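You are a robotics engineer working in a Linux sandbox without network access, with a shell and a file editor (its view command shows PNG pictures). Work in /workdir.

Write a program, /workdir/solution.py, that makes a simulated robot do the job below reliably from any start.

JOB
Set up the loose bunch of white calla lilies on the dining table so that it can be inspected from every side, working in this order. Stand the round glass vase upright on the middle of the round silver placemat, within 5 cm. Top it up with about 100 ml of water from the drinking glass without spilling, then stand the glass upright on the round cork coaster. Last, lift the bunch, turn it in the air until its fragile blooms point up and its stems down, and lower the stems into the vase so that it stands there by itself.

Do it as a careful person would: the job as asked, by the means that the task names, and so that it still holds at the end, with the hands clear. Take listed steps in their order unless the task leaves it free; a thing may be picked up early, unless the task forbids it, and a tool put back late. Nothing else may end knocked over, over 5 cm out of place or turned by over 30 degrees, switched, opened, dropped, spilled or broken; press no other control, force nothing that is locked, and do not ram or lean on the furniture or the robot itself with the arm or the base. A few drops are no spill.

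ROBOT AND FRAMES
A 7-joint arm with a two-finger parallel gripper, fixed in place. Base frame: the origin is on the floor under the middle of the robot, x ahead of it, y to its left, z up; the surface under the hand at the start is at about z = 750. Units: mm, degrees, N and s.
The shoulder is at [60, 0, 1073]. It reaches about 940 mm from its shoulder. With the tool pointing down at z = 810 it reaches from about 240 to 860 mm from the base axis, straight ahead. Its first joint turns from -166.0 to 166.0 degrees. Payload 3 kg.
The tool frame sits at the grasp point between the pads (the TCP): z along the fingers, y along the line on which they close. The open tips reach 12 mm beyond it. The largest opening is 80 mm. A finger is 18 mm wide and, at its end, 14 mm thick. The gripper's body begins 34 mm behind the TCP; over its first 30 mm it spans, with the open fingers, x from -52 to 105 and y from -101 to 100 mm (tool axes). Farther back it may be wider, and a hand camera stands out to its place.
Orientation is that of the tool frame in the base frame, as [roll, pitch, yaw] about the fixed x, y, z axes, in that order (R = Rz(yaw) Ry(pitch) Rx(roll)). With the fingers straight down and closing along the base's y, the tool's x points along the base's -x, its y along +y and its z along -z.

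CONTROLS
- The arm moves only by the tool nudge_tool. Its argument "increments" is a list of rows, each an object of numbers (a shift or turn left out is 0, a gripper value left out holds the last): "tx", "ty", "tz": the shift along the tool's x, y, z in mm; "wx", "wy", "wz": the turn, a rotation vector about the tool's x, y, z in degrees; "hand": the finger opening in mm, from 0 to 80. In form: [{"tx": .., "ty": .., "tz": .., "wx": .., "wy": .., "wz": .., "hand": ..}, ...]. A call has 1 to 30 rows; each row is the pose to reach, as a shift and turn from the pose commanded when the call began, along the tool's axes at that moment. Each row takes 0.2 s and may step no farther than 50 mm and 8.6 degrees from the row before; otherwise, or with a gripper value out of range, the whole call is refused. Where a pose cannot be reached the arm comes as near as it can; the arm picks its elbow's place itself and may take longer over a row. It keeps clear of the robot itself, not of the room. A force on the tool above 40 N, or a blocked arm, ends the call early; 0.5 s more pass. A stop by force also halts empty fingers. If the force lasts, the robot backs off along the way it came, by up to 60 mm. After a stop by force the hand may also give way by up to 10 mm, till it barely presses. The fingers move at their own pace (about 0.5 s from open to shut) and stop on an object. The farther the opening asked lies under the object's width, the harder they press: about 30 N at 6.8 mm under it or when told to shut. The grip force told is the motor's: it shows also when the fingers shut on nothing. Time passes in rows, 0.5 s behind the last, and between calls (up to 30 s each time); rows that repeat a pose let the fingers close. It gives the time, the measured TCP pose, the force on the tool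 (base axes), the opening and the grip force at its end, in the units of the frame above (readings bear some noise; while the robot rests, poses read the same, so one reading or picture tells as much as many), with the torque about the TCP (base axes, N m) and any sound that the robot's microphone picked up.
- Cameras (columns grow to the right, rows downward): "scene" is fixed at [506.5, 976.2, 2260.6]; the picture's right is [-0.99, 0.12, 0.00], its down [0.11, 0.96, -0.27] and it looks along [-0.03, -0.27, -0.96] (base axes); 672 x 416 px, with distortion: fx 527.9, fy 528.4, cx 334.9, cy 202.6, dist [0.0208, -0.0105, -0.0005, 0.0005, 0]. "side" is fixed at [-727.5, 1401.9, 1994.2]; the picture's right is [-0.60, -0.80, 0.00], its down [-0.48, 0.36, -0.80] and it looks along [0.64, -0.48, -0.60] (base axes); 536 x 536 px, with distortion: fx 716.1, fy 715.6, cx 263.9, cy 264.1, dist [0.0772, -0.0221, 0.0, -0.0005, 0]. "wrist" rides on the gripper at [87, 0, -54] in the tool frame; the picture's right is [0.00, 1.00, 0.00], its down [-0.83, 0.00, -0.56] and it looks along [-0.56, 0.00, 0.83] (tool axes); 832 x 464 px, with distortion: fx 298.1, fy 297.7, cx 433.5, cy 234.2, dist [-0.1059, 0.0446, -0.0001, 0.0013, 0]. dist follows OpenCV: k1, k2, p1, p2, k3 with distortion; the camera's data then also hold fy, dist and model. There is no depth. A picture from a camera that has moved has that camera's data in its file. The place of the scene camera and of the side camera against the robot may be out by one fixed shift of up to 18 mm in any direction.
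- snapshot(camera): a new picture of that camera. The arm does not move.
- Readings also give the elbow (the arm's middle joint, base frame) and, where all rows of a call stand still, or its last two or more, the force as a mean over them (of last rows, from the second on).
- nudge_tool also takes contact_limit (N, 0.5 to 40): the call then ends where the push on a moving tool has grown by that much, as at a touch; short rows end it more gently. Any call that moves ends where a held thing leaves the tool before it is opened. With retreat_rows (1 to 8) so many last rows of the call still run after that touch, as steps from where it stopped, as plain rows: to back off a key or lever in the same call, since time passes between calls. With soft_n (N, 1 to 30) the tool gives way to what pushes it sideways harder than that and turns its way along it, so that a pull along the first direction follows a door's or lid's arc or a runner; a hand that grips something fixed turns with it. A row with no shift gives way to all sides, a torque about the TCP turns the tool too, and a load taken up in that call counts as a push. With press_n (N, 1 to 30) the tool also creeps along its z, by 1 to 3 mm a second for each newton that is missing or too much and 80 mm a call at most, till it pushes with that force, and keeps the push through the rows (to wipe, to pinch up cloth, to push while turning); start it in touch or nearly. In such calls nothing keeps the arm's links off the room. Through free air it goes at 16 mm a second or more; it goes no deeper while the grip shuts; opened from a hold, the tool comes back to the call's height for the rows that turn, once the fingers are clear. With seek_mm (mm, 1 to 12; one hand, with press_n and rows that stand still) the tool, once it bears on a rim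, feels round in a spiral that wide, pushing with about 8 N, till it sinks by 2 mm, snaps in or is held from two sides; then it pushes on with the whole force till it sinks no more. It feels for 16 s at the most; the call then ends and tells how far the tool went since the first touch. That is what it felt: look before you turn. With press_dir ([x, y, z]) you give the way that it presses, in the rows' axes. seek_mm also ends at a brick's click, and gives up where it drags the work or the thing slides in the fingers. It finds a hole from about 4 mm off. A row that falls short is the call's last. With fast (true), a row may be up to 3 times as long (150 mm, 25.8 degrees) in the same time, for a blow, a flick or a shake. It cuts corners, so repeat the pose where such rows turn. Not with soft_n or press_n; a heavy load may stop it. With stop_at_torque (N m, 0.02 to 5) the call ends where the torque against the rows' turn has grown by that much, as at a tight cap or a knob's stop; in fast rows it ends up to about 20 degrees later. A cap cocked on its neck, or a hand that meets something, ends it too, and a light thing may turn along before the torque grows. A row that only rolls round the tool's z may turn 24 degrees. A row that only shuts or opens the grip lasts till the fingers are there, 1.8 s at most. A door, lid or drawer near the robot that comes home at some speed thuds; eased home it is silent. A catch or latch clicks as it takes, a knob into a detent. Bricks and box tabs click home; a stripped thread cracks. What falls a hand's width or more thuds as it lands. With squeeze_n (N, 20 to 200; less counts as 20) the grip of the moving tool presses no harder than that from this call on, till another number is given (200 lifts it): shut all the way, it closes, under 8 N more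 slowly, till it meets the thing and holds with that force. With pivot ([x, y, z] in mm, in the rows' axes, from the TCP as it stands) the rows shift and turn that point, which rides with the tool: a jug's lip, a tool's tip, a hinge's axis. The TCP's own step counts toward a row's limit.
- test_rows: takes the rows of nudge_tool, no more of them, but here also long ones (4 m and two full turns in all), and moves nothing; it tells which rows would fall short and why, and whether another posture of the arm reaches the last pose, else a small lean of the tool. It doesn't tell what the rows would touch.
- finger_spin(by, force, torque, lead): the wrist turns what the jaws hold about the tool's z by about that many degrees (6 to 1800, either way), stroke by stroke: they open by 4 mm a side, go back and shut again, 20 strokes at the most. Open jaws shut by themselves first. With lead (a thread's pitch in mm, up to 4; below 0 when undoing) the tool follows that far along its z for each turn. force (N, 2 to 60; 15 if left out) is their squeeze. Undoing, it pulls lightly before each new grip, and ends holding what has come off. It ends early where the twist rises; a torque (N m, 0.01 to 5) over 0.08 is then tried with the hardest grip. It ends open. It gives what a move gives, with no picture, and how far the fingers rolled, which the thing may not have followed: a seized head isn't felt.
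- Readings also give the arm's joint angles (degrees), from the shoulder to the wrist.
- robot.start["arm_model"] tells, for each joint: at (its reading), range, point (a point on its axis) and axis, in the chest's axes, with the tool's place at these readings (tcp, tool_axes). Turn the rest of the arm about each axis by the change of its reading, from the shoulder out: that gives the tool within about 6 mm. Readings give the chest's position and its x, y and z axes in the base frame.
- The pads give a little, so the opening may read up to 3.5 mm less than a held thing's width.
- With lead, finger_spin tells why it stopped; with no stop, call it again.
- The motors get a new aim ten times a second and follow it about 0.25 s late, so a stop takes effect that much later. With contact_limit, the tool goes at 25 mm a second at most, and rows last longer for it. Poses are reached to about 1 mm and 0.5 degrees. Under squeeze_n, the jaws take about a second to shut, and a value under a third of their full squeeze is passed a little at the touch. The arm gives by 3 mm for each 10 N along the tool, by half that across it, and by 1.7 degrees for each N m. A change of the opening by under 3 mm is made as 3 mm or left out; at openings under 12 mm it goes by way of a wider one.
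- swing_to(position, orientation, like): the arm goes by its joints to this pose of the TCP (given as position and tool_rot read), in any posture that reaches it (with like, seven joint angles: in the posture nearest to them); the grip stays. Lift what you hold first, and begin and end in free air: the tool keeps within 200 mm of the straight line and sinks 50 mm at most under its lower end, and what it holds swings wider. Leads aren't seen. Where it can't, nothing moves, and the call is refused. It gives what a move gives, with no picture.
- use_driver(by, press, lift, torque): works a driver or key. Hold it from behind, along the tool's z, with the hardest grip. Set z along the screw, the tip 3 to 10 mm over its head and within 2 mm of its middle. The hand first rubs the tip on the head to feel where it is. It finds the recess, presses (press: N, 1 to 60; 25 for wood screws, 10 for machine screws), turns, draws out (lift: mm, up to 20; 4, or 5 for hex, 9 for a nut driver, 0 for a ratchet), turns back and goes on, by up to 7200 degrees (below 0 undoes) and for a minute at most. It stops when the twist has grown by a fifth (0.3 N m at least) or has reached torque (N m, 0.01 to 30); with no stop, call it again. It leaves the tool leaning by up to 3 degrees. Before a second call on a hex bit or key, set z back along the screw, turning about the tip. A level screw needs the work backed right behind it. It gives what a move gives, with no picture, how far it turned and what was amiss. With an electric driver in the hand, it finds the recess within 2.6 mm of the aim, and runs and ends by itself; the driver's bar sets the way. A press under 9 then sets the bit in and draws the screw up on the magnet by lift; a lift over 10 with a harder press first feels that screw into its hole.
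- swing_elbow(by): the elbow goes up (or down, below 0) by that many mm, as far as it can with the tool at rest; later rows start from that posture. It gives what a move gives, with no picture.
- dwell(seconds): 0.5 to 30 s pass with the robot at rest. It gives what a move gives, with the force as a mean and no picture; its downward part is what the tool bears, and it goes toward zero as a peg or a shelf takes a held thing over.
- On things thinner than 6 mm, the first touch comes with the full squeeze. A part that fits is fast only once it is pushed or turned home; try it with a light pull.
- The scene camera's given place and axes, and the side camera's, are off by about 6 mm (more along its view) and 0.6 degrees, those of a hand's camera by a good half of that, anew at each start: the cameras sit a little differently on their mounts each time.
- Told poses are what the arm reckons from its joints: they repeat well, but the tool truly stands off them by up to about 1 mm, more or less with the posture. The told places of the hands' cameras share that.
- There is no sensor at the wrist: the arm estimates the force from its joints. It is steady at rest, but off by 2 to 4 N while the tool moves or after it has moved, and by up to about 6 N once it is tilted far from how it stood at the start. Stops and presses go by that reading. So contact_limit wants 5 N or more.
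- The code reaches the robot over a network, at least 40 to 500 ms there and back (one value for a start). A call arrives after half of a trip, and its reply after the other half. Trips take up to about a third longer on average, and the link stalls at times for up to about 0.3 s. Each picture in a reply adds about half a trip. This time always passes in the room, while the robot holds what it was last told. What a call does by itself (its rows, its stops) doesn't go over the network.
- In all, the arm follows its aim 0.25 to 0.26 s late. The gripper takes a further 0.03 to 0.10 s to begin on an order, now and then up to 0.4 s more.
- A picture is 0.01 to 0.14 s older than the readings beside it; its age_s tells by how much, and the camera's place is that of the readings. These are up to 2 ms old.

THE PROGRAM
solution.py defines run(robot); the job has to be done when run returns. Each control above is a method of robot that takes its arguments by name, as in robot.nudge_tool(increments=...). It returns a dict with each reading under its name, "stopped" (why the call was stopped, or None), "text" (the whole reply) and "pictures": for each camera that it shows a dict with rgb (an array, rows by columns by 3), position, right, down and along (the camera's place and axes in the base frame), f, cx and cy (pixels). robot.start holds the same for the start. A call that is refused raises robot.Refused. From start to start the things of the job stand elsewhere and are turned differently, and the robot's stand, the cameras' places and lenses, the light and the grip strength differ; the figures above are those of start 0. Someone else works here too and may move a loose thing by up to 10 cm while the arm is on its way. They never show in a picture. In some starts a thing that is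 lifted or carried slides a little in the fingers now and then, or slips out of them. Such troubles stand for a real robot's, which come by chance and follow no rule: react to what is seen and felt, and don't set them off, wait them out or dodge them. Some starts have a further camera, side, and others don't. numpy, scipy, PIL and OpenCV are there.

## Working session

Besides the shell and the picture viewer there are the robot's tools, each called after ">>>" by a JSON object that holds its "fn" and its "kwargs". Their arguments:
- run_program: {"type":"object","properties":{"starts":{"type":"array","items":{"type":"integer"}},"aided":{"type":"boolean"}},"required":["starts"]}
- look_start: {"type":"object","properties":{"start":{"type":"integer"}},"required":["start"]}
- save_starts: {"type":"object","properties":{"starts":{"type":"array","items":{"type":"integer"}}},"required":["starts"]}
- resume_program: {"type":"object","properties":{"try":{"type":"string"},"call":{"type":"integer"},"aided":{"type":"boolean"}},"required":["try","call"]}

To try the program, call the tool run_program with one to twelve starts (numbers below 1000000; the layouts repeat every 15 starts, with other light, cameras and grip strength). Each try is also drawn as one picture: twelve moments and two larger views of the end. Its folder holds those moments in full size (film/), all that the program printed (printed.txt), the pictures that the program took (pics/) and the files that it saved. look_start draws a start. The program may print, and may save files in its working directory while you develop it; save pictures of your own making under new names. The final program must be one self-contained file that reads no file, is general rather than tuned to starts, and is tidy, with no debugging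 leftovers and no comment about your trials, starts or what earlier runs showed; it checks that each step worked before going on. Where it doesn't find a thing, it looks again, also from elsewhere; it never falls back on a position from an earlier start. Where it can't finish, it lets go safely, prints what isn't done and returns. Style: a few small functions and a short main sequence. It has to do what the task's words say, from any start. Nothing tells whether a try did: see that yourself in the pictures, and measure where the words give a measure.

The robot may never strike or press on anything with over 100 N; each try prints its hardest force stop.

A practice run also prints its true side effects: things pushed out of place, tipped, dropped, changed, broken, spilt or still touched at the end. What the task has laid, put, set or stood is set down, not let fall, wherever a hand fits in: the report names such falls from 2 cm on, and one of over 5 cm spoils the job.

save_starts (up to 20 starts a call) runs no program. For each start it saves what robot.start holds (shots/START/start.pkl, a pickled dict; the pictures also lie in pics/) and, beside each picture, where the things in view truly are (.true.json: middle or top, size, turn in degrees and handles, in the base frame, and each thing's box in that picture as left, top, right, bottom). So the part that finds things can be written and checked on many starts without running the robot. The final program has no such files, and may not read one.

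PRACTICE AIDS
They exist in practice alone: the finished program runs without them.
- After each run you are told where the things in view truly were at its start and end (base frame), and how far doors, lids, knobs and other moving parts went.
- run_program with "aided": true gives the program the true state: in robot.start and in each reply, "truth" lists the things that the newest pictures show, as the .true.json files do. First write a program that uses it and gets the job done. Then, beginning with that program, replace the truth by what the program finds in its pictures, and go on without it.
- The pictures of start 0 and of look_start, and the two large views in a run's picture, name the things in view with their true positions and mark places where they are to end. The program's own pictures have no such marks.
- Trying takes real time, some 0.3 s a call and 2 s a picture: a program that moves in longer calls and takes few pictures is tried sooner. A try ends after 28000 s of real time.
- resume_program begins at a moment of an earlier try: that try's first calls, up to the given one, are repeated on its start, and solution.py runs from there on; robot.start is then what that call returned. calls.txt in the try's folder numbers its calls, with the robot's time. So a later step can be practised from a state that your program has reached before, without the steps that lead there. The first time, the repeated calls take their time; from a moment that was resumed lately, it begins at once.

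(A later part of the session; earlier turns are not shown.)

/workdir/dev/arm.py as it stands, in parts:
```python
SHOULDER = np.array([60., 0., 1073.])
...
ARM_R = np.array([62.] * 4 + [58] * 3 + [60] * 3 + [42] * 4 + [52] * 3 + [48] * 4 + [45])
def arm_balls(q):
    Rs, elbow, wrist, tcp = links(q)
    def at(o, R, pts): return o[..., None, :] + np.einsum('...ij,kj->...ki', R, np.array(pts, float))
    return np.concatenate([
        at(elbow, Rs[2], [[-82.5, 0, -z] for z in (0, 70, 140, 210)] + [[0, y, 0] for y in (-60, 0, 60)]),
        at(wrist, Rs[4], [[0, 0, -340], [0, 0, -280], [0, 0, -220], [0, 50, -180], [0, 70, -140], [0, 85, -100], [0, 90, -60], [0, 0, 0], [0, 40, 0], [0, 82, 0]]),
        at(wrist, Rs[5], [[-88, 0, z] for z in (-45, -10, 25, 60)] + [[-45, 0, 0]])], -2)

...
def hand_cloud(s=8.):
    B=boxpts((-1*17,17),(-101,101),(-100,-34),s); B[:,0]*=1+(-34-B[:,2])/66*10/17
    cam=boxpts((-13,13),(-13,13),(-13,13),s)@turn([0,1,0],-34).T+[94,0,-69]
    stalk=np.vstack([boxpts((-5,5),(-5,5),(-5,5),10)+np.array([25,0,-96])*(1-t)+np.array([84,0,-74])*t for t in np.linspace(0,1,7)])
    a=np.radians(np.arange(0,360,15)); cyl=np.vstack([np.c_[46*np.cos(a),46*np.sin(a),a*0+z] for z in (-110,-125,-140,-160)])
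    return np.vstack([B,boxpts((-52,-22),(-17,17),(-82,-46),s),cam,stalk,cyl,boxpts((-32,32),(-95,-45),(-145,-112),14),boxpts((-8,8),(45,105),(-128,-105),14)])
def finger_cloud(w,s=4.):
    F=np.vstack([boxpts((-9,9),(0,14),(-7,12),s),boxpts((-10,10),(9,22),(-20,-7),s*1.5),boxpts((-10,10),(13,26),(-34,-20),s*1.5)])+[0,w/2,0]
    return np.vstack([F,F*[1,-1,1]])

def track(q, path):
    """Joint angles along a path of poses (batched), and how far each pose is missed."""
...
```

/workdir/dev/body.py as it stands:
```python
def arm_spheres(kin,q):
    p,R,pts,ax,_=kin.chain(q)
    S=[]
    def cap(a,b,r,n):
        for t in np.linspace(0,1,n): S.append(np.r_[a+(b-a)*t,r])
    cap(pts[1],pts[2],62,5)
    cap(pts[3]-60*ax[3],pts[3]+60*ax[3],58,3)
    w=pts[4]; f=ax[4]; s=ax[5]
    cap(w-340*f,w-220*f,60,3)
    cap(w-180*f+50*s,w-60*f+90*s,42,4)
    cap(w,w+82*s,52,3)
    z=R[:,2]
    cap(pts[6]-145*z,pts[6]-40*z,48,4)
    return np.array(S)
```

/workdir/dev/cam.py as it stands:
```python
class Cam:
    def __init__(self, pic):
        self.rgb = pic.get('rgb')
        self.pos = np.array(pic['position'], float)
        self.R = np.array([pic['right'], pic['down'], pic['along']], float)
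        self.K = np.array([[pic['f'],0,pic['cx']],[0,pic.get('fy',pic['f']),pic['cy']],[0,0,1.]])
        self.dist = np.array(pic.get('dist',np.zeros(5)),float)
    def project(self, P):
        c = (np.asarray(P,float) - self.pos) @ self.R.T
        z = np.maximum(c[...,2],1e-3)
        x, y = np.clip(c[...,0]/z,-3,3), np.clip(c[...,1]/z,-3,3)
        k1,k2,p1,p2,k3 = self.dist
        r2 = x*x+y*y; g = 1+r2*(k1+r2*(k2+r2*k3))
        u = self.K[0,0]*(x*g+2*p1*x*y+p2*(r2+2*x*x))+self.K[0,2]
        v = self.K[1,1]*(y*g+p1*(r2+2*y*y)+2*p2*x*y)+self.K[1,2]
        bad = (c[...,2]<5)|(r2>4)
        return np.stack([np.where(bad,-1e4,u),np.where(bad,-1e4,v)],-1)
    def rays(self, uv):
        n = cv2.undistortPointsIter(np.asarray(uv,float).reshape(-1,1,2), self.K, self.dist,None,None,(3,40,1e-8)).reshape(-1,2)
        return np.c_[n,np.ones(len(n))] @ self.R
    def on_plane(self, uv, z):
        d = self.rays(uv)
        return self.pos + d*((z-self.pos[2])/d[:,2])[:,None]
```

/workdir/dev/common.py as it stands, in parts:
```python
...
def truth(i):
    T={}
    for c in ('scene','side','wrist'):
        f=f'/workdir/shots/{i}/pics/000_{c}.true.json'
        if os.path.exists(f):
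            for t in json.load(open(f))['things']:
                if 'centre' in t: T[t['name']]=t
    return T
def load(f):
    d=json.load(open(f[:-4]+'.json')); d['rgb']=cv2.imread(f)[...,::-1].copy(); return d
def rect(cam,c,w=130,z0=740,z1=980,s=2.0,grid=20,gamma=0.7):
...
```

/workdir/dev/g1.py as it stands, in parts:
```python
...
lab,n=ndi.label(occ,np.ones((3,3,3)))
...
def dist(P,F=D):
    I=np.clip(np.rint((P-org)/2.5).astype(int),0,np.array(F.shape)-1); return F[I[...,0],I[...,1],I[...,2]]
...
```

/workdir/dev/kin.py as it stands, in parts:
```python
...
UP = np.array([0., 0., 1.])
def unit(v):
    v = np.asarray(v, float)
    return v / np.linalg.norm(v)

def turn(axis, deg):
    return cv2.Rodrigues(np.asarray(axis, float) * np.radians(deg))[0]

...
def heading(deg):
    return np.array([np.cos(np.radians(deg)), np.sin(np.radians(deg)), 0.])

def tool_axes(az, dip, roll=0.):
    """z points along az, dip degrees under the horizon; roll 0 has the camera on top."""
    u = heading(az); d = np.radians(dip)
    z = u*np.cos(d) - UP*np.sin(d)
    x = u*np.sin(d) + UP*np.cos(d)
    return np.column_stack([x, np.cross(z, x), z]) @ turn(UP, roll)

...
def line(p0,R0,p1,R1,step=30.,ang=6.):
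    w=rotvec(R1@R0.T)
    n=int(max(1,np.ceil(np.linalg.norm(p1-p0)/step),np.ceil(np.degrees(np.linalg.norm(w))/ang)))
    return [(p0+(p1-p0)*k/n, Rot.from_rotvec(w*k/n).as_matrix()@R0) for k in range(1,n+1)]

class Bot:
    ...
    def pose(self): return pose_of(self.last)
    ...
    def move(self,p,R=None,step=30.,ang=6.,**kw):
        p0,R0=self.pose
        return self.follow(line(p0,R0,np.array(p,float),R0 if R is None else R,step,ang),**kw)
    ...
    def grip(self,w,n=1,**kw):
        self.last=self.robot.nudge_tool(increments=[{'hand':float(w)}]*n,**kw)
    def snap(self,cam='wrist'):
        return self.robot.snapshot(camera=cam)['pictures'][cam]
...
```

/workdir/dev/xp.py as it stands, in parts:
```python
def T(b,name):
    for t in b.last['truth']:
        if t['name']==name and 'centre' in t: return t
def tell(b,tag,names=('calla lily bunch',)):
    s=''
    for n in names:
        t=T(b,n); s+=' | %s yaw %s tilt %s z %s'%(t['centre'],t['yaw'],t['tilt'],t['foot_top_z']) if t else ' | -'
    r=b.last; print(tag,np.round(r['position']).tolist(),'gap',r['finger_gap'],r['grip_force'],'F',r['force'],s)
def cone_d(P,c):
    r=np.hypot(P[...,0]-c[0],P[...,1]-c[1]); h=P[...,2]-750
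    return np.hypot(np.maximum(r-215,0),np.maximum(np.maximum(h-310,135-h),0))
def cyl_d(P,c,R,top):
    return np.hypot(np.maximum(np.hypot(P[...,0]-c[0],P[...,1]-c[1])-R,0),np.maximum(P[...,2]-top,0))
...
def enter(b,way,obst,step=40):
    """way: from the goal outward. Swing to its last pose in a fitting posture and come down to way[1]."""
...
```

```bash
cd /workdir; cat > dev/e6.py <<'E'
import warnings; warnings.simplefilter('ignore')
def run(robot):
    b=Bot(robot)
    b.move(np.r_[b.pose[0][:2],1200]); first=True
    v=np.array(T(b,'glass vase')['centre'])
    for az,h,w in ((-30,60,80),(-15,60,80),(0,60,80),(25,60,80),(-45,60,80),(-75,90,80),(-75,50,0),(-75,75,0),(-60,100,0)):
        b.snap('scene'); b.last=robot.dwell(seconds=0.5)
        t=T(b,'calla lily bunch'); yaw=t['yaw']; c=np.r_[t['centre'][:2],750]+turn(UP,yaw)@[13,-1,0]
        R=tool_axes(yaw+az+180,0,0); z=R[:,2]; p=c+UP*h
        b.grip(w)
        if not first: b.move(np.r_[b.pose[0][:2],1150])
        enter(b,[(p,R),(p-z*190,R),(p-z*190+UP*300,R)],lambda B:np.minimum(cone_d(B,c)+60,cyl_d(B,v,76,860))); first=False
        hit=0
        for s in np.arange(186,-10,-3):
            b.move(p-z*s,R); n=T(b,'calla lily bunch')
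            if n is None: print('lost'); break
            if np.abs(np.array(n['centre'])-t['centre']).max()>0.5 or n['tilt']>0:
                tell(b,'az %d h %d w %d: s %d'%(az,h,w,s)); hit+=1
                if hit>1: break
        else: print(az,h,'no touch')
        b.move(p-z*(s+10),R,step=2); b.move(p-z*190,R,step=15)
E
cat dev/kin.py dev/arm.py dev/xp.py dev/e6.py > solution.py
cat > dev/g4.py <<'E'
__name__='x'
exec(open('dev/g1.py').read())
H=hand_cloud(4); cam=H[:,0]>28
for az,h,w in ((-30,60,80),(-15,60,80),(0,60,80),(25,60,80),(-45,60,80),(-75,90,80),(-75,50,0),(-75,75,0),(-60,100,0)):
    R=tool_axes(az+180,0,0); o=[]
    for P in (H[cam&(H[:,2]>-105)],H[~cam|(H[:,2]<=-105)],finger_cloud(w,3)):
        o.append(next((s for s in range(190,-30,-1) if dist(P@R.T+[0,0,h]-R[:,2]*s).min()<0),None))
    print(az,h,w,'cam, body, fingers',o)
E
python3 dev/g4.py
```

```text
-30 60 80 cam, body, fingers [151, -8, None]
-15 60 80 cam, body, fingers [147, -7, None]
0 60 80 cam, body, fingers [73, -8, None]
25 60 80 cam, body, fingers [21, -6, None]
-45 60 80 cam, body, fingers [133, -9, None]
-75 90 80 cam, body, fingers [-3, 6, 31]
-75 50 0 cam, body, fingers [-19, -8, 35]
-75 75 0 cam, body, fingers [-13, -4, 41]
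-60 100 0 cam, body, fingers [15, 23, 57]
```

>>> {"fn": "run_program", "kwargs": {"starts": [5], "aided": true}}

```text
start 5: the program crashed; ended at 81 s after 48 calls; force stops 5, the hardest at 58 N; side effects: none; picture: runs/007_start5/film.png
truly, at the start (base frame, mm): glass vase middle [500.0, -160.0, 805.0], turned 180.0 degrees; round placemat middle [484.0, -466.0, 751.0], turned 180.0 degrees; drinking glass middle [354.0, -152.0, 805.0], turned 58.0 degrees; cork coaster middle [341.0, 45.0, 753.0], turned 174.0 degrees; calla lily bunch middle [842.0, -249.0, 903.0], turned 180.0 degrees; glass vase top [500.0, -160.0, 757.0], turned 180.0 degrees
truly, at the end (base frame, mm): glass vase middle [478.0, -173.0, 805.0], turned -177.0 degrees; round placemat middle [484.0, -466.0, 751.0], turned 180.0 degrees; drinking glass middle [354.0, -152.0, 805.0], turned 58.0 degrees; cork coaster middle [341.0, 45.0, 753.0], turned 174.0 degrees; calla lily bunch middle [871.0, -304.0, 857.0], turned 145.0 degrees
truly, parts that move: clicker next button slides from 0 (shut) to 2 (open) mm: -0 at the start, -0 to -0 on the way, -0 at the end; clicker back button slides from 0 (shut) to 2 (open) mm: -0 at the start, -0 to -0 on the way, -0 at the end; laptop lid turns from 0 (shut) to 105 (open) degrees: 101.5 at the start, 101.5 to 101.5 on the way, 101.5 at the end; escape key slides from 0 (shut) to 2 (open) mm: -0 at the start, -0 to -0 on the way, -0 at the end; dim key slides from 0 (shut) to 2 (open) mm: -0 at the start, -0 to -0 on the way, -0 at the end; bright key slides from 0 (shut) to 2 (open) mm: -0 at the start, -0 to -0 on the way, -0 at the end; grave key slides from 0 (shut) to 2 (open) mm: -0 at the start,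 -0 to -0 on the way, -0 at the end; 1 key slides from 0 (shut) to 2 (open) mm: -0 at the start, -0 to -0 on the way, -0 at the end
  | [870.0, -304.0, 857.0] yaw 145.0 tilt 62 z [560.0, 1154.0]
az 0 h 60 w 80: s 183 [710.0, -190.0, 809.0] gap 80.0 0.0 F [1.8, 1.8, 6.9]  | [871.0, -304.0, 857.0] yaw 145.0 tilt 62 z [560.0, 1154.0]
posture [-46.  75.  36.  66. 145.  39.  -9.] clear -48.0 lim 7.0 E 0.0 dq 3.8
STOPPED stopped in row 8: the arm was blocked (hand on something outside); the commanded pose is now the measured one
STOPPED stopped in row 3: the arm was blocked (hand on something outside); the commanded pose is now the measured one
az 25 h 60 w 80: s 186 [679.0, -268.0, 904.0] gap 80.0 0.0 F [1.9, 1.4, 4.4]  | [871.0, -304.0, 857.0] yaw 145.0 tilt 62 z [560.0, 1154.0]
STOPPED stopped in row 2: the arm was blocked (hand on something outside); the commanded pose is now the measured one
az 25 h 60 w 80: s 183 [681.0, -271.0, 917.0] gap 80.0 0.1 F [2.3, 1.8, 5.0]  | [871.0, -304.0, 857.0] yaw 145.0 tilt 62 z [560.0, 1154.0]
STOPPED stopped in row 11: the arm was blocked (hand on something outside); the commanded pose is now the measured one
STOPPED stopped in row 2: the arm was blocked (hand on something outside); the commanded pose is now the measured one
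az -45 h 60 w 80: s 186 [689.0, -267.0, 1132.0] gap 80.0 0.1 F [0.9, 0.0, 6.5]  | [871.0, -304.0, 857.0] yaw 145.0 tilt 62 z [560.0, 1154.0]
az -45 h 60 w 80: s 183 [689.0, -266.0, 1132.0] gap 80.0 0.0 F [0.7, 1.0, 5.6]  | [871.0, -304.0, 857.0] yaw 145.0 tilt 62 z [560.0, 1154.0]
Traceback (most recent call last):
  File "solution.py", line 230, in run
    b.move(p-z*(s+10),R,step=2); b.move(p-z*190,R,step=15)
    ~~~~~~^^^^^^^^^^^^^^^^^^^^^
  File "solution.py", line 95, in move
    return self.follow(line(p0,R0,np.array(p,float),R0 if R is None else R,step,ang),**kw)
           ~~~~~~~~~~~^^^^^^^^^^^^^^^^^^^^^^^^^^^^^^^^^^^^^^^^^^^^^^^^^^^^^^^^^^^^^^^^^^^^
  File "solution.py", line 89, in follow
    self.last=self.robot.nudge_tool(increments=rows_to(p0,R0,poses[i:i+30],hand),**kw)
              ~~~~~~~~~~~~~~~~~~~~~^^^^^^^^^^^^^^^^^^^^^^^^^^^^^^^^^^^^^^^^^^^^^^^^^^^
Refused: row 1 steps farther than a row can; nothing moved
```

```bash
cd /workdir; d=$(ls -d runs/* | tail -1); cat $d/printed.txt | cut -c1-170
```

```text
posture [  18.   72.  -42.   82. -143.   43.   15.] clear -36.0 lim 11.0 E 0.0 dq 2.3
STOPPED stopped in row 6: the force on the tool passed its limit at 40 N (the readings are from after the stop); the commanded pose is now the measured one
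STOPPED stopped in row 5: the force on the tool passed its limit at 40 N (the readings are from after the stop); the commanded pose is now the measured one
az -30 h 60 w 80: s 186 [667.0, -154.0, 885.0] gap 80.0 0.0 F [1.6, 0.9, 5.5]  | [843.0, -360.0, 865.0] yaw 145.0 tilt 57 z [576.0, 1153.0]
STOPPED stopped in row 2: the force on the tool passed its limit at 40 N (the readings are from after the stop); the commanded pose is now the measured one
az -30 h 60 w 80: s 183 [671.0, -152.0, 879.0] gap 80.0 0.0 F [0.5, 1.6, 6.3]  | [870.0, -304.0, 857.0] yaw 145.0 tilt 62 z [560.0, 1154.0]
STOPPED stopped in row 12: the force on the tool passed its limit at 40 N (the readings are from after the stop); the commanded pose is now the measured one
STOPPED stopped in row 3: the force on the tool passed its limit at 58 N (the readings are from after the stop); the commanded pose is now the measured one
posture [  10.   81.  -45.   61. -101.   35.  -19.] clear -18.0 lim 18.0 E 0.0 dq 1.5
az -15 h 60 w 80: s 186 [741.0, -154.0, 810.0] gap 80.0 0.0 F [-0.2, 1.2, 6.3]  | [870.0, -304.0, 857.0] yaw 145.0 tilt 62 z [560.0, 1154.0]
az -15 h 60 w 80: s 183 [742.0, -156.0, 810.0] gap 80.0 0.1 F [-0.6, 1.7, 5.8]  | [870.0, -304.0, 857.0] yaw 145.0 tilt 62 z [560.0, 1154.0]
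posture [   8.   78.  -41.   65. -134.   36.    5.] clear -29.0 lim 17.0 E 0.0 dq 1.8
STOPPED stopped in row 8: the arm was blocked; the commanded pose is now the measured one
az 0 h 60 w 80: s 186 [708.0, -189.0, 811.0] gap 80.0 0.1 F [4.4, 0.5, 7.1]  | [870.0, -304.0, 857.0] yaw 145.0 tilt 62 z [560.0, 1154.0]
az 0 h 60 w 80: s 183 [710.0, -190.0, 809.0] gap 80.0 0.0 F [1.8, 1.8, 6.9]  | [871.0, -304.0, 857.0] yaw 145.0 tilt 62 z [560.0, 1154.0]
posture [-46.  75.  36.  66. 145.  39.  -9.] clear -48.0 lim 7.0 E 0.0 dq 3.8
STOPPED stopped in row 8: the arm was blocked (hand on something outside); the commanded pose is now the measured one
STOPPED stopped in row 3: the arm was blocked (hand on something outside); the commanded pose is now the measured one
az 25 h 60 w 80: s 186 [679.0, -268.0, 904.0] gap 80.0 0.0 F [1.9, 1.4, 4.4]  | [871.0, -304.0, 857.0] yaw 145.0 tilt 62 z [560.0, 1154.0]
STOPPED stopped in row 2: the arm was blocked (hand on something outside); the commanded pose is now the measured one
az 25 h 60 w 80: s 183 [681.0, -271.0, 917.0] gap 80.0 0.1 F [2.3, 1.8, 5.0]  | [871.0, -304.0, 857.0] yaw 145.0 tilt 62 z [560.0, 1154.0]
STOPPED stopped in row 11: the arm was blocked (hand on something outside); the commanded pose is now the measured one
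STOPPED stopped in row 2: the arm was blocked (hand on something outside); the commanded pose is now the measured one
az -45 h 60 w 80: s 186 [689.0, -267.0, 1132.0] gap 80.0 0.1 F [0.9, 0.0, 6.5]  | [871.0, -304.0, 857.0] yaw 145.0 tilt 62 z [560.0, 1154.0]
az -45 h 60 w 80: s 183 [689.0, -266.0, 1132.0] gap 80.0 0.0 F [0.7, 1.0, 5.6]  | [871.0, -304.0, 857.0] yaw 145.0 tilt 62 z [560.0, 1154.0]
Traceback (most recent call last):
  File "solution.py", line 230, in run
    b.move(p-z*(s+10),R,step=2); b.move(p-z*190,R,step=15)
    ~~~~~~^^^^^^^^^^^^^^^^^^^^^
  File "solution.py", line 95, in move
    return self.follow(line(p0,R0,np.array(p,float),R0 if R is None else R,step,ang),**kw)
           ~~~~~~~~~~~^^^^^^^^^^^^^^^^^^^^^^^^^^^^^^^^^^^^^^^^^^^^^^^^^^^^^^^^^^^^^^^^^^^^
  File "solution.py", line 89, in follow
    self.last=self.robot.nudge_tool(increments=rows_to(p0,R0,poses[i:i+30],hand),**kw)
              ~~~~~~~~~~~~~~~~~~~~~^^^^^^^^^^^^^^^^^^^^^^^^^^^^^^^^^^^^^^^^^^^^^^^^^^^
Refused: row 1 steps farther than a row can; nothing moved
```

```bash
cd /workdir; cat > dev/e6.py <<'E'
import warnings; warnings.simplefilter('ignore')
def run(robot):
    b=Bot(robot)
    b.move(np.r_[b.pose[0][:2],1200])
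    v=np.array(T(b,'glass vase')['centre'])
    t=T(b,'calla lily bunch'); yaw=t['yaw']; c=np.r_[t['centre'][:2],750]+turn(UP,yaw)@[13,-1,0]
    R=tool_axes(yaw-75+180,0,0); z=R[:,2]; p=c+UP*60
    enter(b,[(p,R),(p-z*170,R),(p-z*220,R),(p-z*220+UP*300,R)],lambda B:np.minimum(cone_d(B,c),cyl_d(B,v,76,860)))
    for az,h,w,s0 in PROBES:
        t=T(b,'calla lily bunch'); yaw=t['yaw']; c=np.r_[t['centre'][:2],750]+turn(UP,yaw)@[13,-1,0]
        R=tool_axes(yaw+az+180,0,0); z=R[:,2]; p=c+UP*h
        b.grip(w); b.move(p-z*170,R,step=15); b.move(p-z*s0,R,step=15)
        for s in np.arange(s0,-30,-2):
            b.move(p-z*s,R); n=T(b,'calla lily bunch')
            if np.abs(np.array(n['centre'])-t['centre']).max()>1.1 or n['tilt']>0:
                print('az %d h %d w %d: s %d'%(az,h,w,s),np.array(n['centre'])-t['centre'],n['tilt']); break
        else: print(az,h,'no touch')
        b.move(p-z*(s+10),R,step=2); b.move(p-z*170,R,step=15)
PROBES=((-75,60,80,10),(-75,90,80,50),(-75,56,0,50),(-75,75,0,56),(-60,100,0,80),(-45,60,80,160),(-110,60,80,150),(-55,75,80,160),(-75,110,0,80))
E
cat dev/kin.py dev/arm.py dev/xp.py dev/e6.py > solution.py
sed -i 's/^for az,h,w in .*/exec(open("dev\/e6.py").read())\nfor az,h,w,_ in PROBES:/' dev/g4.py; python3 dev/g4.py
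```

```text
-75 60 80 cam, body, fingers [-19, -5, None]
-75 90 80 cam, body, fingers [-3, 6, 31]
-75 56 0 cam, body, fingers [-19, -5, 38]
-75 75 0 cam, body, fingers [-13, -4, 41]
-60 100 0 cam, body, fingers [15, 23, 57]
-45 60 80 cam, body, fingers [133, -9, None]
-110 60 80 cam, body, fingers [100, -9, None]
-55 75 80 cam, body, fingers [29, -1, None]
-75 110 0 cam, body, fingers [9, 42, 45]
```

>>> {"fn": "run_program", "kwargs": {"starts": [12], "aided": true}}

```text
start 12: the program ran to its end; ended at 351 s after 336 calls; force stops 0; side effects: none; picture: runs/008_start12/film.png
truly, at the start (base frame, mm): glass vase middle [750.0, 160.0, 805.0], turned 0.0 degrees; round placemat middle [766.0, 466.0, 751.0], turned 0.0 degrees; drinking glass middle [944.0, -27.0, 805.0], turned 171.0 degrees; cork coaster middle [828.0, -59.0, 753.0], turned -165.0 degrees; calla lily bunch middle [408.0, 249.0, 903.0], turned 0.0 degrees; glass vase top [750.0, 160.0, 757.0], turned 0.0 degrees; microphone head middle [320.0, -350.0, 892.0], turned to 0.0 degrees (shut 0.0, open 60.0); clicker next button middle [330.0, -200.0, 768.0], slid to -0.0 (shut 0.0, open 2.0); clicker back button middle [306.0, -200.0, 768.0], slid to -0.0 (shut 0.0, open 2.0); USB stick middle [400.0, -200.0, 754.0], turned 0.0 degrees; slide clicker middle [300.0, -200.0, 759.0], turned 0.0 degrees; notebook middle [570.0, -190.0, 756.0], turned -80.0 degrees; desk microphone middle [320.0, -350.0, 813.0], turned 0.0 degrees; microphone mute button middle [286.0, -370.0, 767.0], slid to -0.0 (shut 0.0, open 2.0)
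truly, at the end (base frame, mm): glass vase middle [770.0, 172.0, 805.0], turned -9.0 degrees; round placemat middle [766.0, 466.0, 751.0], turned 0.0 degrees; drinking glass middle [944.0, -27.0, 805.0], turned 171.0 degrees; cork coaster middle [828.0, -59.0, 753.0], turned -165.0 degrees; calla lily bunch middle [406.0, 265.0, 903.0], turned 5.0 degrees; glass vase top [770.0, 172.0, 757.0], turned -9.0 degrees; notebook middle [570.0, -190.0, 756.0], turned -80.0 degrees; USB stick middle [400.0, -200.0, 754.0], turned 0.0 degrees; slide clicker middle [300.0, -200.0, 759.0], turned 0.0 degrees; pen middle [715.0, -170.0, 755.0], turned 102.0 degrees
truly, parts that move: microphone head turns from 0 (shut) to 60 (open) degrees: 0 at the start, 0 to 0 on the way, 0 at the end; clicker next button slides from 0 (shut) to 2 (open) mm: -0 at the start, -0 to -0 on the way, -0 at the end; clicker back button slides from 0 (shut) to 2 (open) mm: -0 at the start, -0 to -0 on the way, -0 at the end; microphone mute button slides from 0 (shut) to 2 (open) mm: -0 at the start, -0 to -0 on the way, -0 at the end; laptop lid turns from 0 (shut) to 105 (open) degrees: 101.5 at the start, 101.5 to 101.5 on the way, 101.5 at the end
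posture [-16.  42.  21. 132.  73.  79.  11.] clear -52.0 lim 42.0 E 0.0 dq 4.7
az -75 h 60 w 80: s -18 [0. 2. 0.] 0
az -75 h 90 w 80: s -4 [0. 2. 0.] 0
az -75 h 56 w 0: s 28 [-1.  2.  0.] 0
az -75 h 75 w 0: s 26 [0. 4. 0.] 0
az -60 h 100 w 0: s 34 [2. 3. 0.] 1
az -45 h 60 w 80: s 28 [-1.  2.  0.] 0
az -110 h 60 w 80: s 98 [2. 2. 0.] 1
az -55 h 75 w 80: s 16 [-2.  1.  0.] 0
az -75 h 110 w 0: s 32 [-1.  1.  0.] 1
```

```bash
cd /workdir; cat > dev/e7.py <<'E'
import warnings; warnings.simplefilter('ignore')
def cam_pose(eye,target,roll,off=8):
    v=unit(target-eye); az=np.degrees(np.arctan2(v[1],v[0])); dip=np.degrees(np.arcsin(-v[2]))
    R=tool_axes(az,dip,roll)@turn([0,1,0],34+off)
    return eye-R@[87,0,-54],R
def run(robot):
    b=Bot(robot)
    b.move(np.r_[b.pose[0][:2],1200])
    v=np.array(T(b,'glass vase')['centre']); g=np.array(T(b,'drinking glass')['centre']); c=np.array(T(b,'calla lily bunch')['centre'])
    ob=lambda B:np.minimum(np.minimum(cone_d(B,c),cyl_d(B,v,76,860)),cyl_d(B,g,36,860))
    for o,d,az in ((g,150,-10),(v,220,-5)):
        W=[cam_pose(o+heading(az)*d*np.cos(np.radians(e))+UP*d*np.sin(np.radians(e)),o,180) for e in (3,20,40,60)]
        hi=(np.r_[W[-1][0][:2],1150],W[-1][1])
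        enter(b,[W[0],W[0],W[1],W[2],W[3],hi][:1]+[W[1],W[2],W[3],hi],ob)
        for w in W+[hi]:
            b.move(*w); b.last=robot.dwell(seconds=0.5)
            if w is not hi: b.snap()
E
cat dev/kin.py dev/arm.py dev/xp.py dev/e7.py > solution.py
```

```text
(no output)
```

>>> {"fn": "run_program", "kwargs": {"starts": [8], "aided": true}}

```text
start 8: the program ran to its end; ended at 55 s after 37 calls; force stops 0; side effects: none; picture: runs/009_start8/film.png
truly, at the start (base frame, mm): glass vase middle [260.0, 500.0, 805.0], turned -90.0 degrees; round placemat middle [566.0, 484.0, 751.0], turned -90.0 degrees; drinking glass middle [254.0, 293.0, 805.0], turned -105.0 degrees; cork coaster middle [79.0, 346.0, 753.0], turned 18.0 degrees; calla lily bunch middle [349.0, 842.0, 903.0], turned -90.0 degrees; glass vase top [260.0, 500.0, 757.0], turned -90.0 degrees; dial middle [-90.0, 310.0, 798.0], turned to 0.0 degrees (shut 0.0, open 355.0); kitchen timer middle [-90.0, 310.0, 767.0], turned 180.0 degrees
truly, at the end (base frame, mm): glass vase middle [260.0, 500.0, 805.0], turned -90.0 degrees; round placemat middle [566.0, 484.0, 751.0], turned -90.0 degrees; drinking glass middle [254.0, 293.0, 805.0], turned -105.0 degrees; cork coaster middle [79.0, 346.0, 753.0], turned 18.0 degrees; calla lily bunch middle [349.0, 842.0, 903.0], turned -90.0 degrees; glass vase top [260.0, 500.0, 757.0], turned -90.0 degrees
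truly, parts that move: dial turns from 0 (shut) to 355 (open) degrees: 0 at the start, 0 to 0 on the way, 0 at the end; escape key slides from 0 (shut) to 2 (open) mm: -0 at the start, -0 to -0 on the way, -0 at the end; grave key slides from 0 (shut) to 2 (open) mm: -0 at the start, -0 to -0 on the way, -0 at the end; dim key slides from 0 (shut) to 2 (open) mm: -0 at the start, -0 to -0 on the way, -0 at the end; 1 key slides from 0 (shut) to 2 (open) mm: -0 at the start, -0 to -0 on the way, -0 at the end; tab key slides from 0 (shut) to 2 (open) mm: -0 at the start, -0 to -0 on the way, -0 at the end; bright key slides from 0 (shut) to 2 (open) mm: -0 at the start, -0 to -0 on the way, -0 at the end; 2 key slides from 0 (shut) to 2 (open) mm: -0 at the start, -0 to -0 on the way, -0 at the end
posture [-50.  84.  76. 137. -50.  76. -95.] clear 91.0 lim 14.0 E 0.0 dq 0.9
posture [  -6.   74.   69.   96.  -29.   76. -107.] clear 86.0 lim 25.0 E 0.0 dq 0.3
```

```bash
cd /workdir; cat > dev/v1.py <<'E'
exec(open('dev/common.py').read())
d=sorted(glob.glob('runs/*'))[-1]; F=sorted(glob.glob(d+'/pics/*wrist.png'))[1:]; t=truth(8)
ims=[rect(Cam(load(f)),np.array(t['drinking glass']['centre']),w=50,z0=735,z1=885,s=4,grid=10 if k==0 else 0) for k,f in enumerate(F[:4])]
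im2=[rect(Cam(load(f)),np.array(t['glass vase']['centre']),w=100,z0=735,z1=885,s=4,grid=10) for f in F[4:6]]
cv2.imwrite('dev/m.png',np.vstack([np.hstack(ims),np.hstack(im2)]))
E
python3 dev/v1.py
```

```text
(no output)
```

View /workdir/dev/m.png

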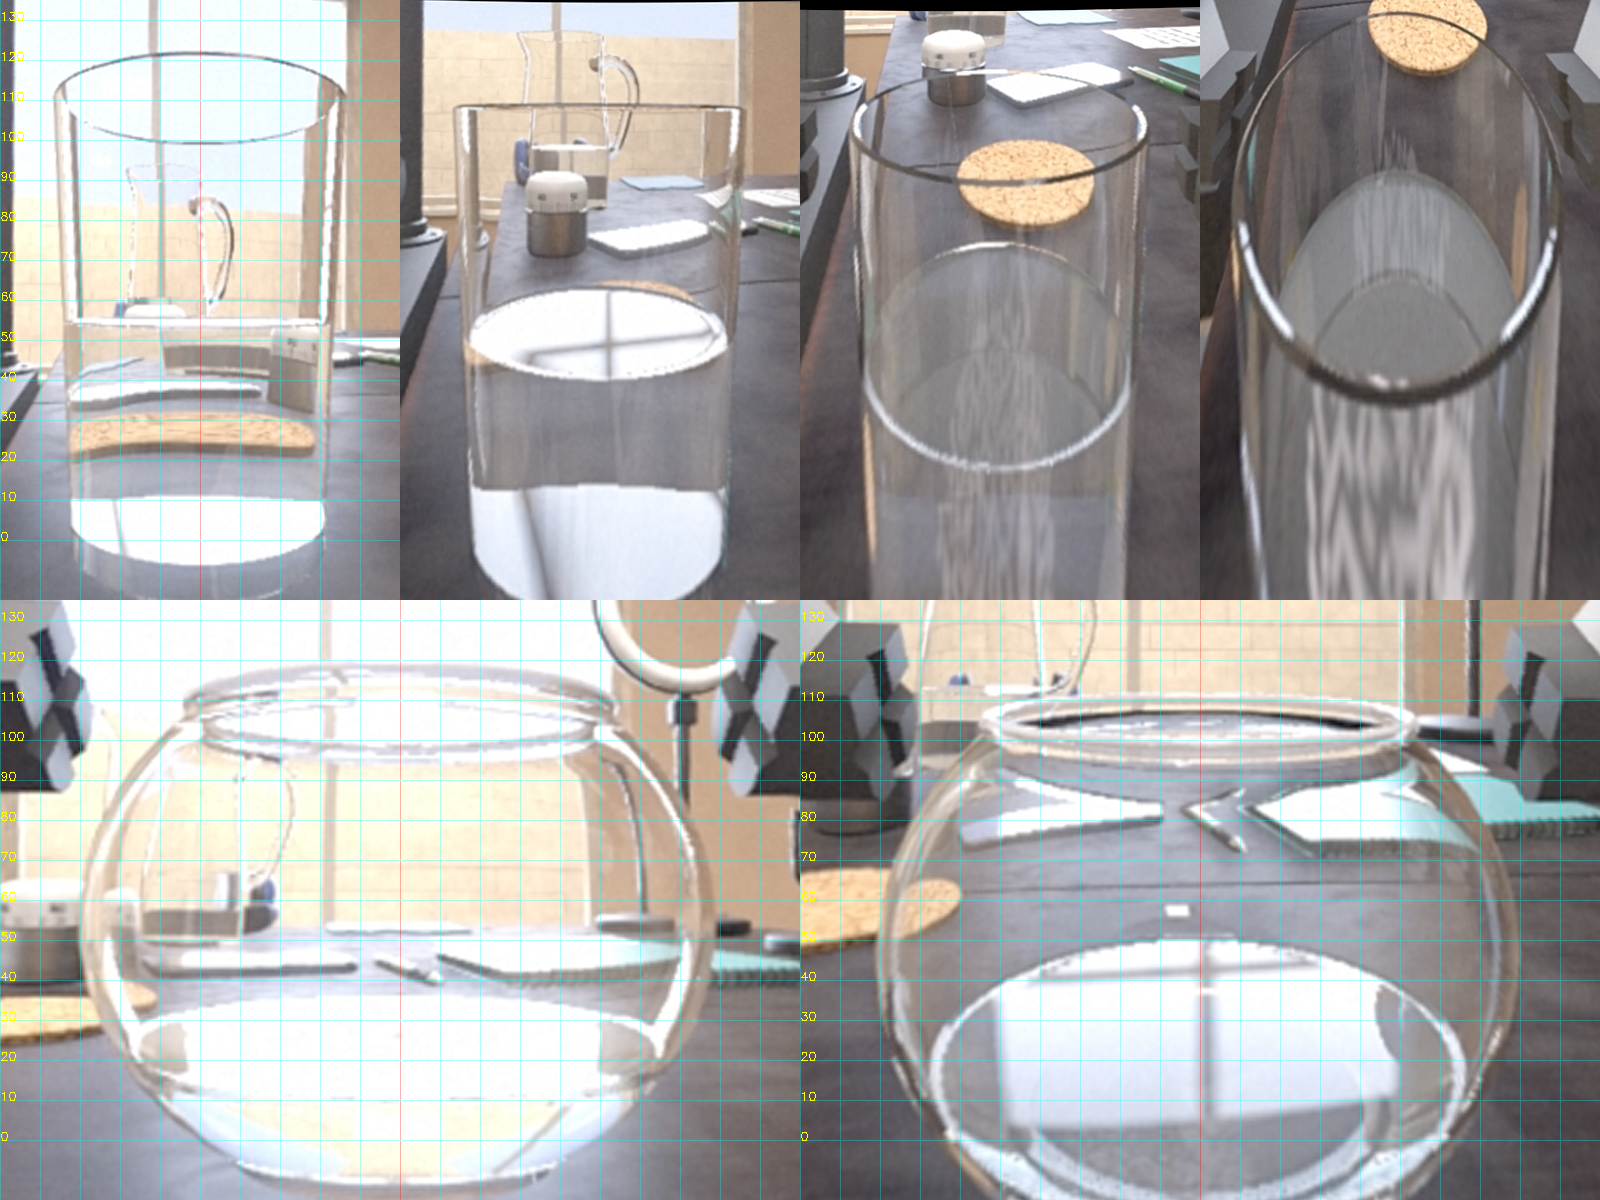

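```bash
cd /workdir; cat >> dev/xp.py <<'E'
import warnings; warnings.simplefilter('ignore')
def cam_pose(eye,target,roll,off=8):
    v=unit(target-eye); az=np.degrees(np.arctan2(v[1],v[0])); dip=np.degrees(np.arcsin(-v[2]))
    R=tool_axes(az,dip,roll)@turn([0,1,0],34+off)
    return eye-R@[87,0,-54],R
def bearing(v): return np.degrees(np.arctan2(v[1],v[0]))
def do_vase(b,depth=8,verbose=True):
    V=('glass vase',)
    v=np.array(T(b,'glass vase')['centre']); m=np.array(T(b,'round placemat')['centre'])
    a=bearing(v-SHOULDER); R=tool_axes(a,90,180); side=R[:,1]*np.sign(R[:,1]@(m-v))
    p=np.r_[v[:2],859-depth]+side*54
    b.move(np.r_[b.pose[0][:2],1100]); b.move(p+UP*200,R,hand=40); b.move(p+UP*40,R); b.move(p,R,step=10)
    b.grip(0,3); verbose and tell(b,'grip',V)
    b.move(p+UP*20,R,step=3); verbose and tell(b,'lift',V)
    b.move(p+UP*40,R,step=10); verbose and tell(b,'lift',V)
    p2=p+np.r_[(m-v)[:2],2]
    b.move(p2+UP*40,R,step=12); verbose and tell(b,'carry',V)
    b.move(p2+UP*8,R,step=8); b.move(p2-UP*5,R,step=2,contact_limit=6); verbose and tell(b,'down',V)
    b.grip(40,3); tell(b,'open',V); b.move(p2+UP*200,R)
E
cat > dev/e8.py <<'E'
def run(robot):
    b=Bot(robot); b.snap('scene'); b.last=robot.dwell(seconds=0.5)
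    do_vase(b); b.grip(80)
    v=np.array(T(b,'glass vase')['centre']); g=np.array(T(b,'drinking glass')['centre'])
    t=T(b,'calla lily bunch'); yaw=t['yaw']; c=np.r_[t['centre'][:2],750]+turn(UP,yaw)@[13,-1,0]
    ob=lambda B:np.minimum(np.minimum(cone_d(B,c),cyl_d(B,v,76,860)),cyl_d(B,g,36,860))
    def vw(az,d,h): return cam_pose(c+heading(yaw+az)*d+UP*h,c+UP*130,180,8)
    w=vw(-20,300,50); hi=(np.r_[w[0][:2],1100]-heading(yaw+160)*20,w[1])
    enter(b,[w,w,hi][:1]+[(w[0]+UP*60,w[1]),hi],ob)
    for az,d,h in [(a,290,50) for a in (-20,-35,-50,-65,-80)]+[(-75,300,130),(-60,310,130),(-40,320,130),(-20,320,130),(-5,310,130),(10,290,130),(25,270,160),(40,260,170),(25,270,220),(10,260,100),(10,250,45),(-5,280,45)]:
        w=vw(az,d,h); Q,E=track(b.q,line(*b.pose,*w)); B=arm_balls(Q); cl=(np.minimum(B[...,2]-750,ob(B))-ARM_R).min()
        if E.max()>2 or cl<5: print('skip',az,h,E.max().round(),cl.round()); continue
        b.move(*w); b.last=robot.dwell(seconds=0.5); b.snap()
E
cat dev/kin.py dev/arm.py dev/xp.py dev/e8.py > solution.py
```

```text
(no output)
```

>>> {"fn": "run_program", "kwargs": {"starts": [7], "aided": true}}

```text
start 7: the program ran to its end; ended at 71 s after 45 calls; force stops 0; side effects: none; picture: runs/010_start7/film.png
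truly, at the start (base frame, mm): glass vase middle [210.0, 500.0, 805.0], turned -90.0 degrees; round placemat middle [516.0, 484.0, 751.0], turned -90.0 degrees; drinking glass middle [58.0, 333.0, 805.0], turned -18.0 degrees; cork coaster middle [30.0, 477.0, 753.0], turned -11.0 degrees; calla lily bunch middle [299.0, 842.0, 903.0], turned -90.0 degrees; glass vase top [210.0, 500.0, 757.0], turned -90.0 degrees; pen middle [-120.0, 535.0, 755.0], turned 12.0 degrees
truly, at the end (base frame, mm): glass vase middle [503.0, 488.0, 806.0], turned -93.0 degrees; round placemat middle [516.0, 484.0, 751.0], turned -90.0 degrees; drinking glass middle [58.0, 333.0, 805.0], turned -18.0 degrees; cork coaster middle [30.0, 477.0, 753.0], turned -11.0 degrees; calla lily bunch middle [241.0, 906.0, 865.0], turned -123.0 degrees; glass vase top [503.0, 488.0, 759.0], turned -93.0 degrees; escape key middle [707.0, 614.0, 766.0], slid to -0.0 (shut 0.0, open 2.0); laptop lid middle [721.0, 755.0, 872.0], turned to 101.5 degrees (shut 0.0, open 105.0); dim key middle [716.0, 631.0, 765.0], slid to -0.0 (shut 0.0, open 2.0); grave key middle [721.0, 605.0, 766.0], slid to -0.0 (shut 0.0, open 2.0); bright key middle [726.0, 649.0, 765.0], slid to -0.0 (shut 0.0, open 2.0); 1 key middle [731.0, 622.0, 765.0], slid to -0.0 (shut 0.0, open 2.0); mute key middle [736.0, 666.0, 765.0], slid to -0.0 (shut 0.0, open 2.0); 2 key middle [740.0, 639.0, 765.0], slid to -0.0 (shut 0.0, open 2.0); tab key middle [740.0, 600.0, 766.0], slid to -0.0 (shut 0.0, open 2.0); record key middle [745.0, 683.0, 765.0], slid to -0.0 (shut 0.0, open 2.0)
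truly, parts that move: dial turns from 0 (shut) to 355 (open) degrees: 0 at the start, 0 to 0 on the way, 0 at the end; escape key slides from 0 (shut) to 2 (open) mm: -0 at the start, -0 to -0 on the way, -0 at the end; grave key slides from 0 (shut) to 2 (open) mm: -0 at the start, -0 to -0 on the way, -0 at the end; tab key slides from 0 (shut) to 2 (open) mm: -0 at the start, -0 to -0 on the way, -0 at the end; dim key slides from 0 (shut) to 2 (open) mm: -0 at the start, -0 to -0 on the way, -0 at the end; 1 key slides from 0 (shut) to 2 (open) mm: -0 at the start, -0 to -0 on the way, -0 at the end; caps lock key slides from 0 (shut) to 2 (open) mm: -0 at the start, -0 to -0 on the way, -0 at the end; Q key slides from 0 (shut) to 2 (open) mm: -0 at the start, -0 to -0 on the way, -0 at the end
grip [262.0, 485.0, 851.0] gap 8.8 33.1 F [-1.6, 1.5, -2.1]  | [199.0, 505.0, 820.0] yaw -94.0 tilt 18 z [740.0, 900.0]
lift [262.0, 484.0, 871.0] gap 8.8 33.1 F [-0.7, 1.6, -4.1]  | [198.0, 505.0, 841.0] yaw -94.0 tilt 19 z [760.0, 922.0]
lift [262.0, 485.0, 891.0] gap 8.8 32.6 F [-2.1, 0.2, -7.2]  | [199.0, 505.0, 861.0] yaw -94.0 tilt 19 z [780.0, 941.0]
carry [567.0, 469.0, 894.0] gap 8.8 32.7 F [-2.1, -1.5, -5.9]  | [504.0, 489.0, 864.0] yaw -93.0 tilt 18 z [783.0, 944.0]
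down [567.0, 468.0, 848.0] gap 8.8 33.2 F [-0.3, 0.8, -6.0]  | [504.0, 488.0, 817.0] yaw -94.0 tilt 19 z [737.0, 898.0]
open [568.0, 468.0, 848.0] gap 39.9 0.0 F [-0.4, 1.0, 1.9]  | [502.0, 489.0, 806.0] yaw -93.0 tilt 0 z [752.0, 861.0]
skip -20 50 173.0 40.0
skip -35 50 48.0 50.0
skip 25 160 0.0 4.0
skip 40 170 0.0 -12.0
skip 25 220 0.0 -6.0
skip 10 45 0.0 -8.0
skip -5 45 15.0 32.0
```

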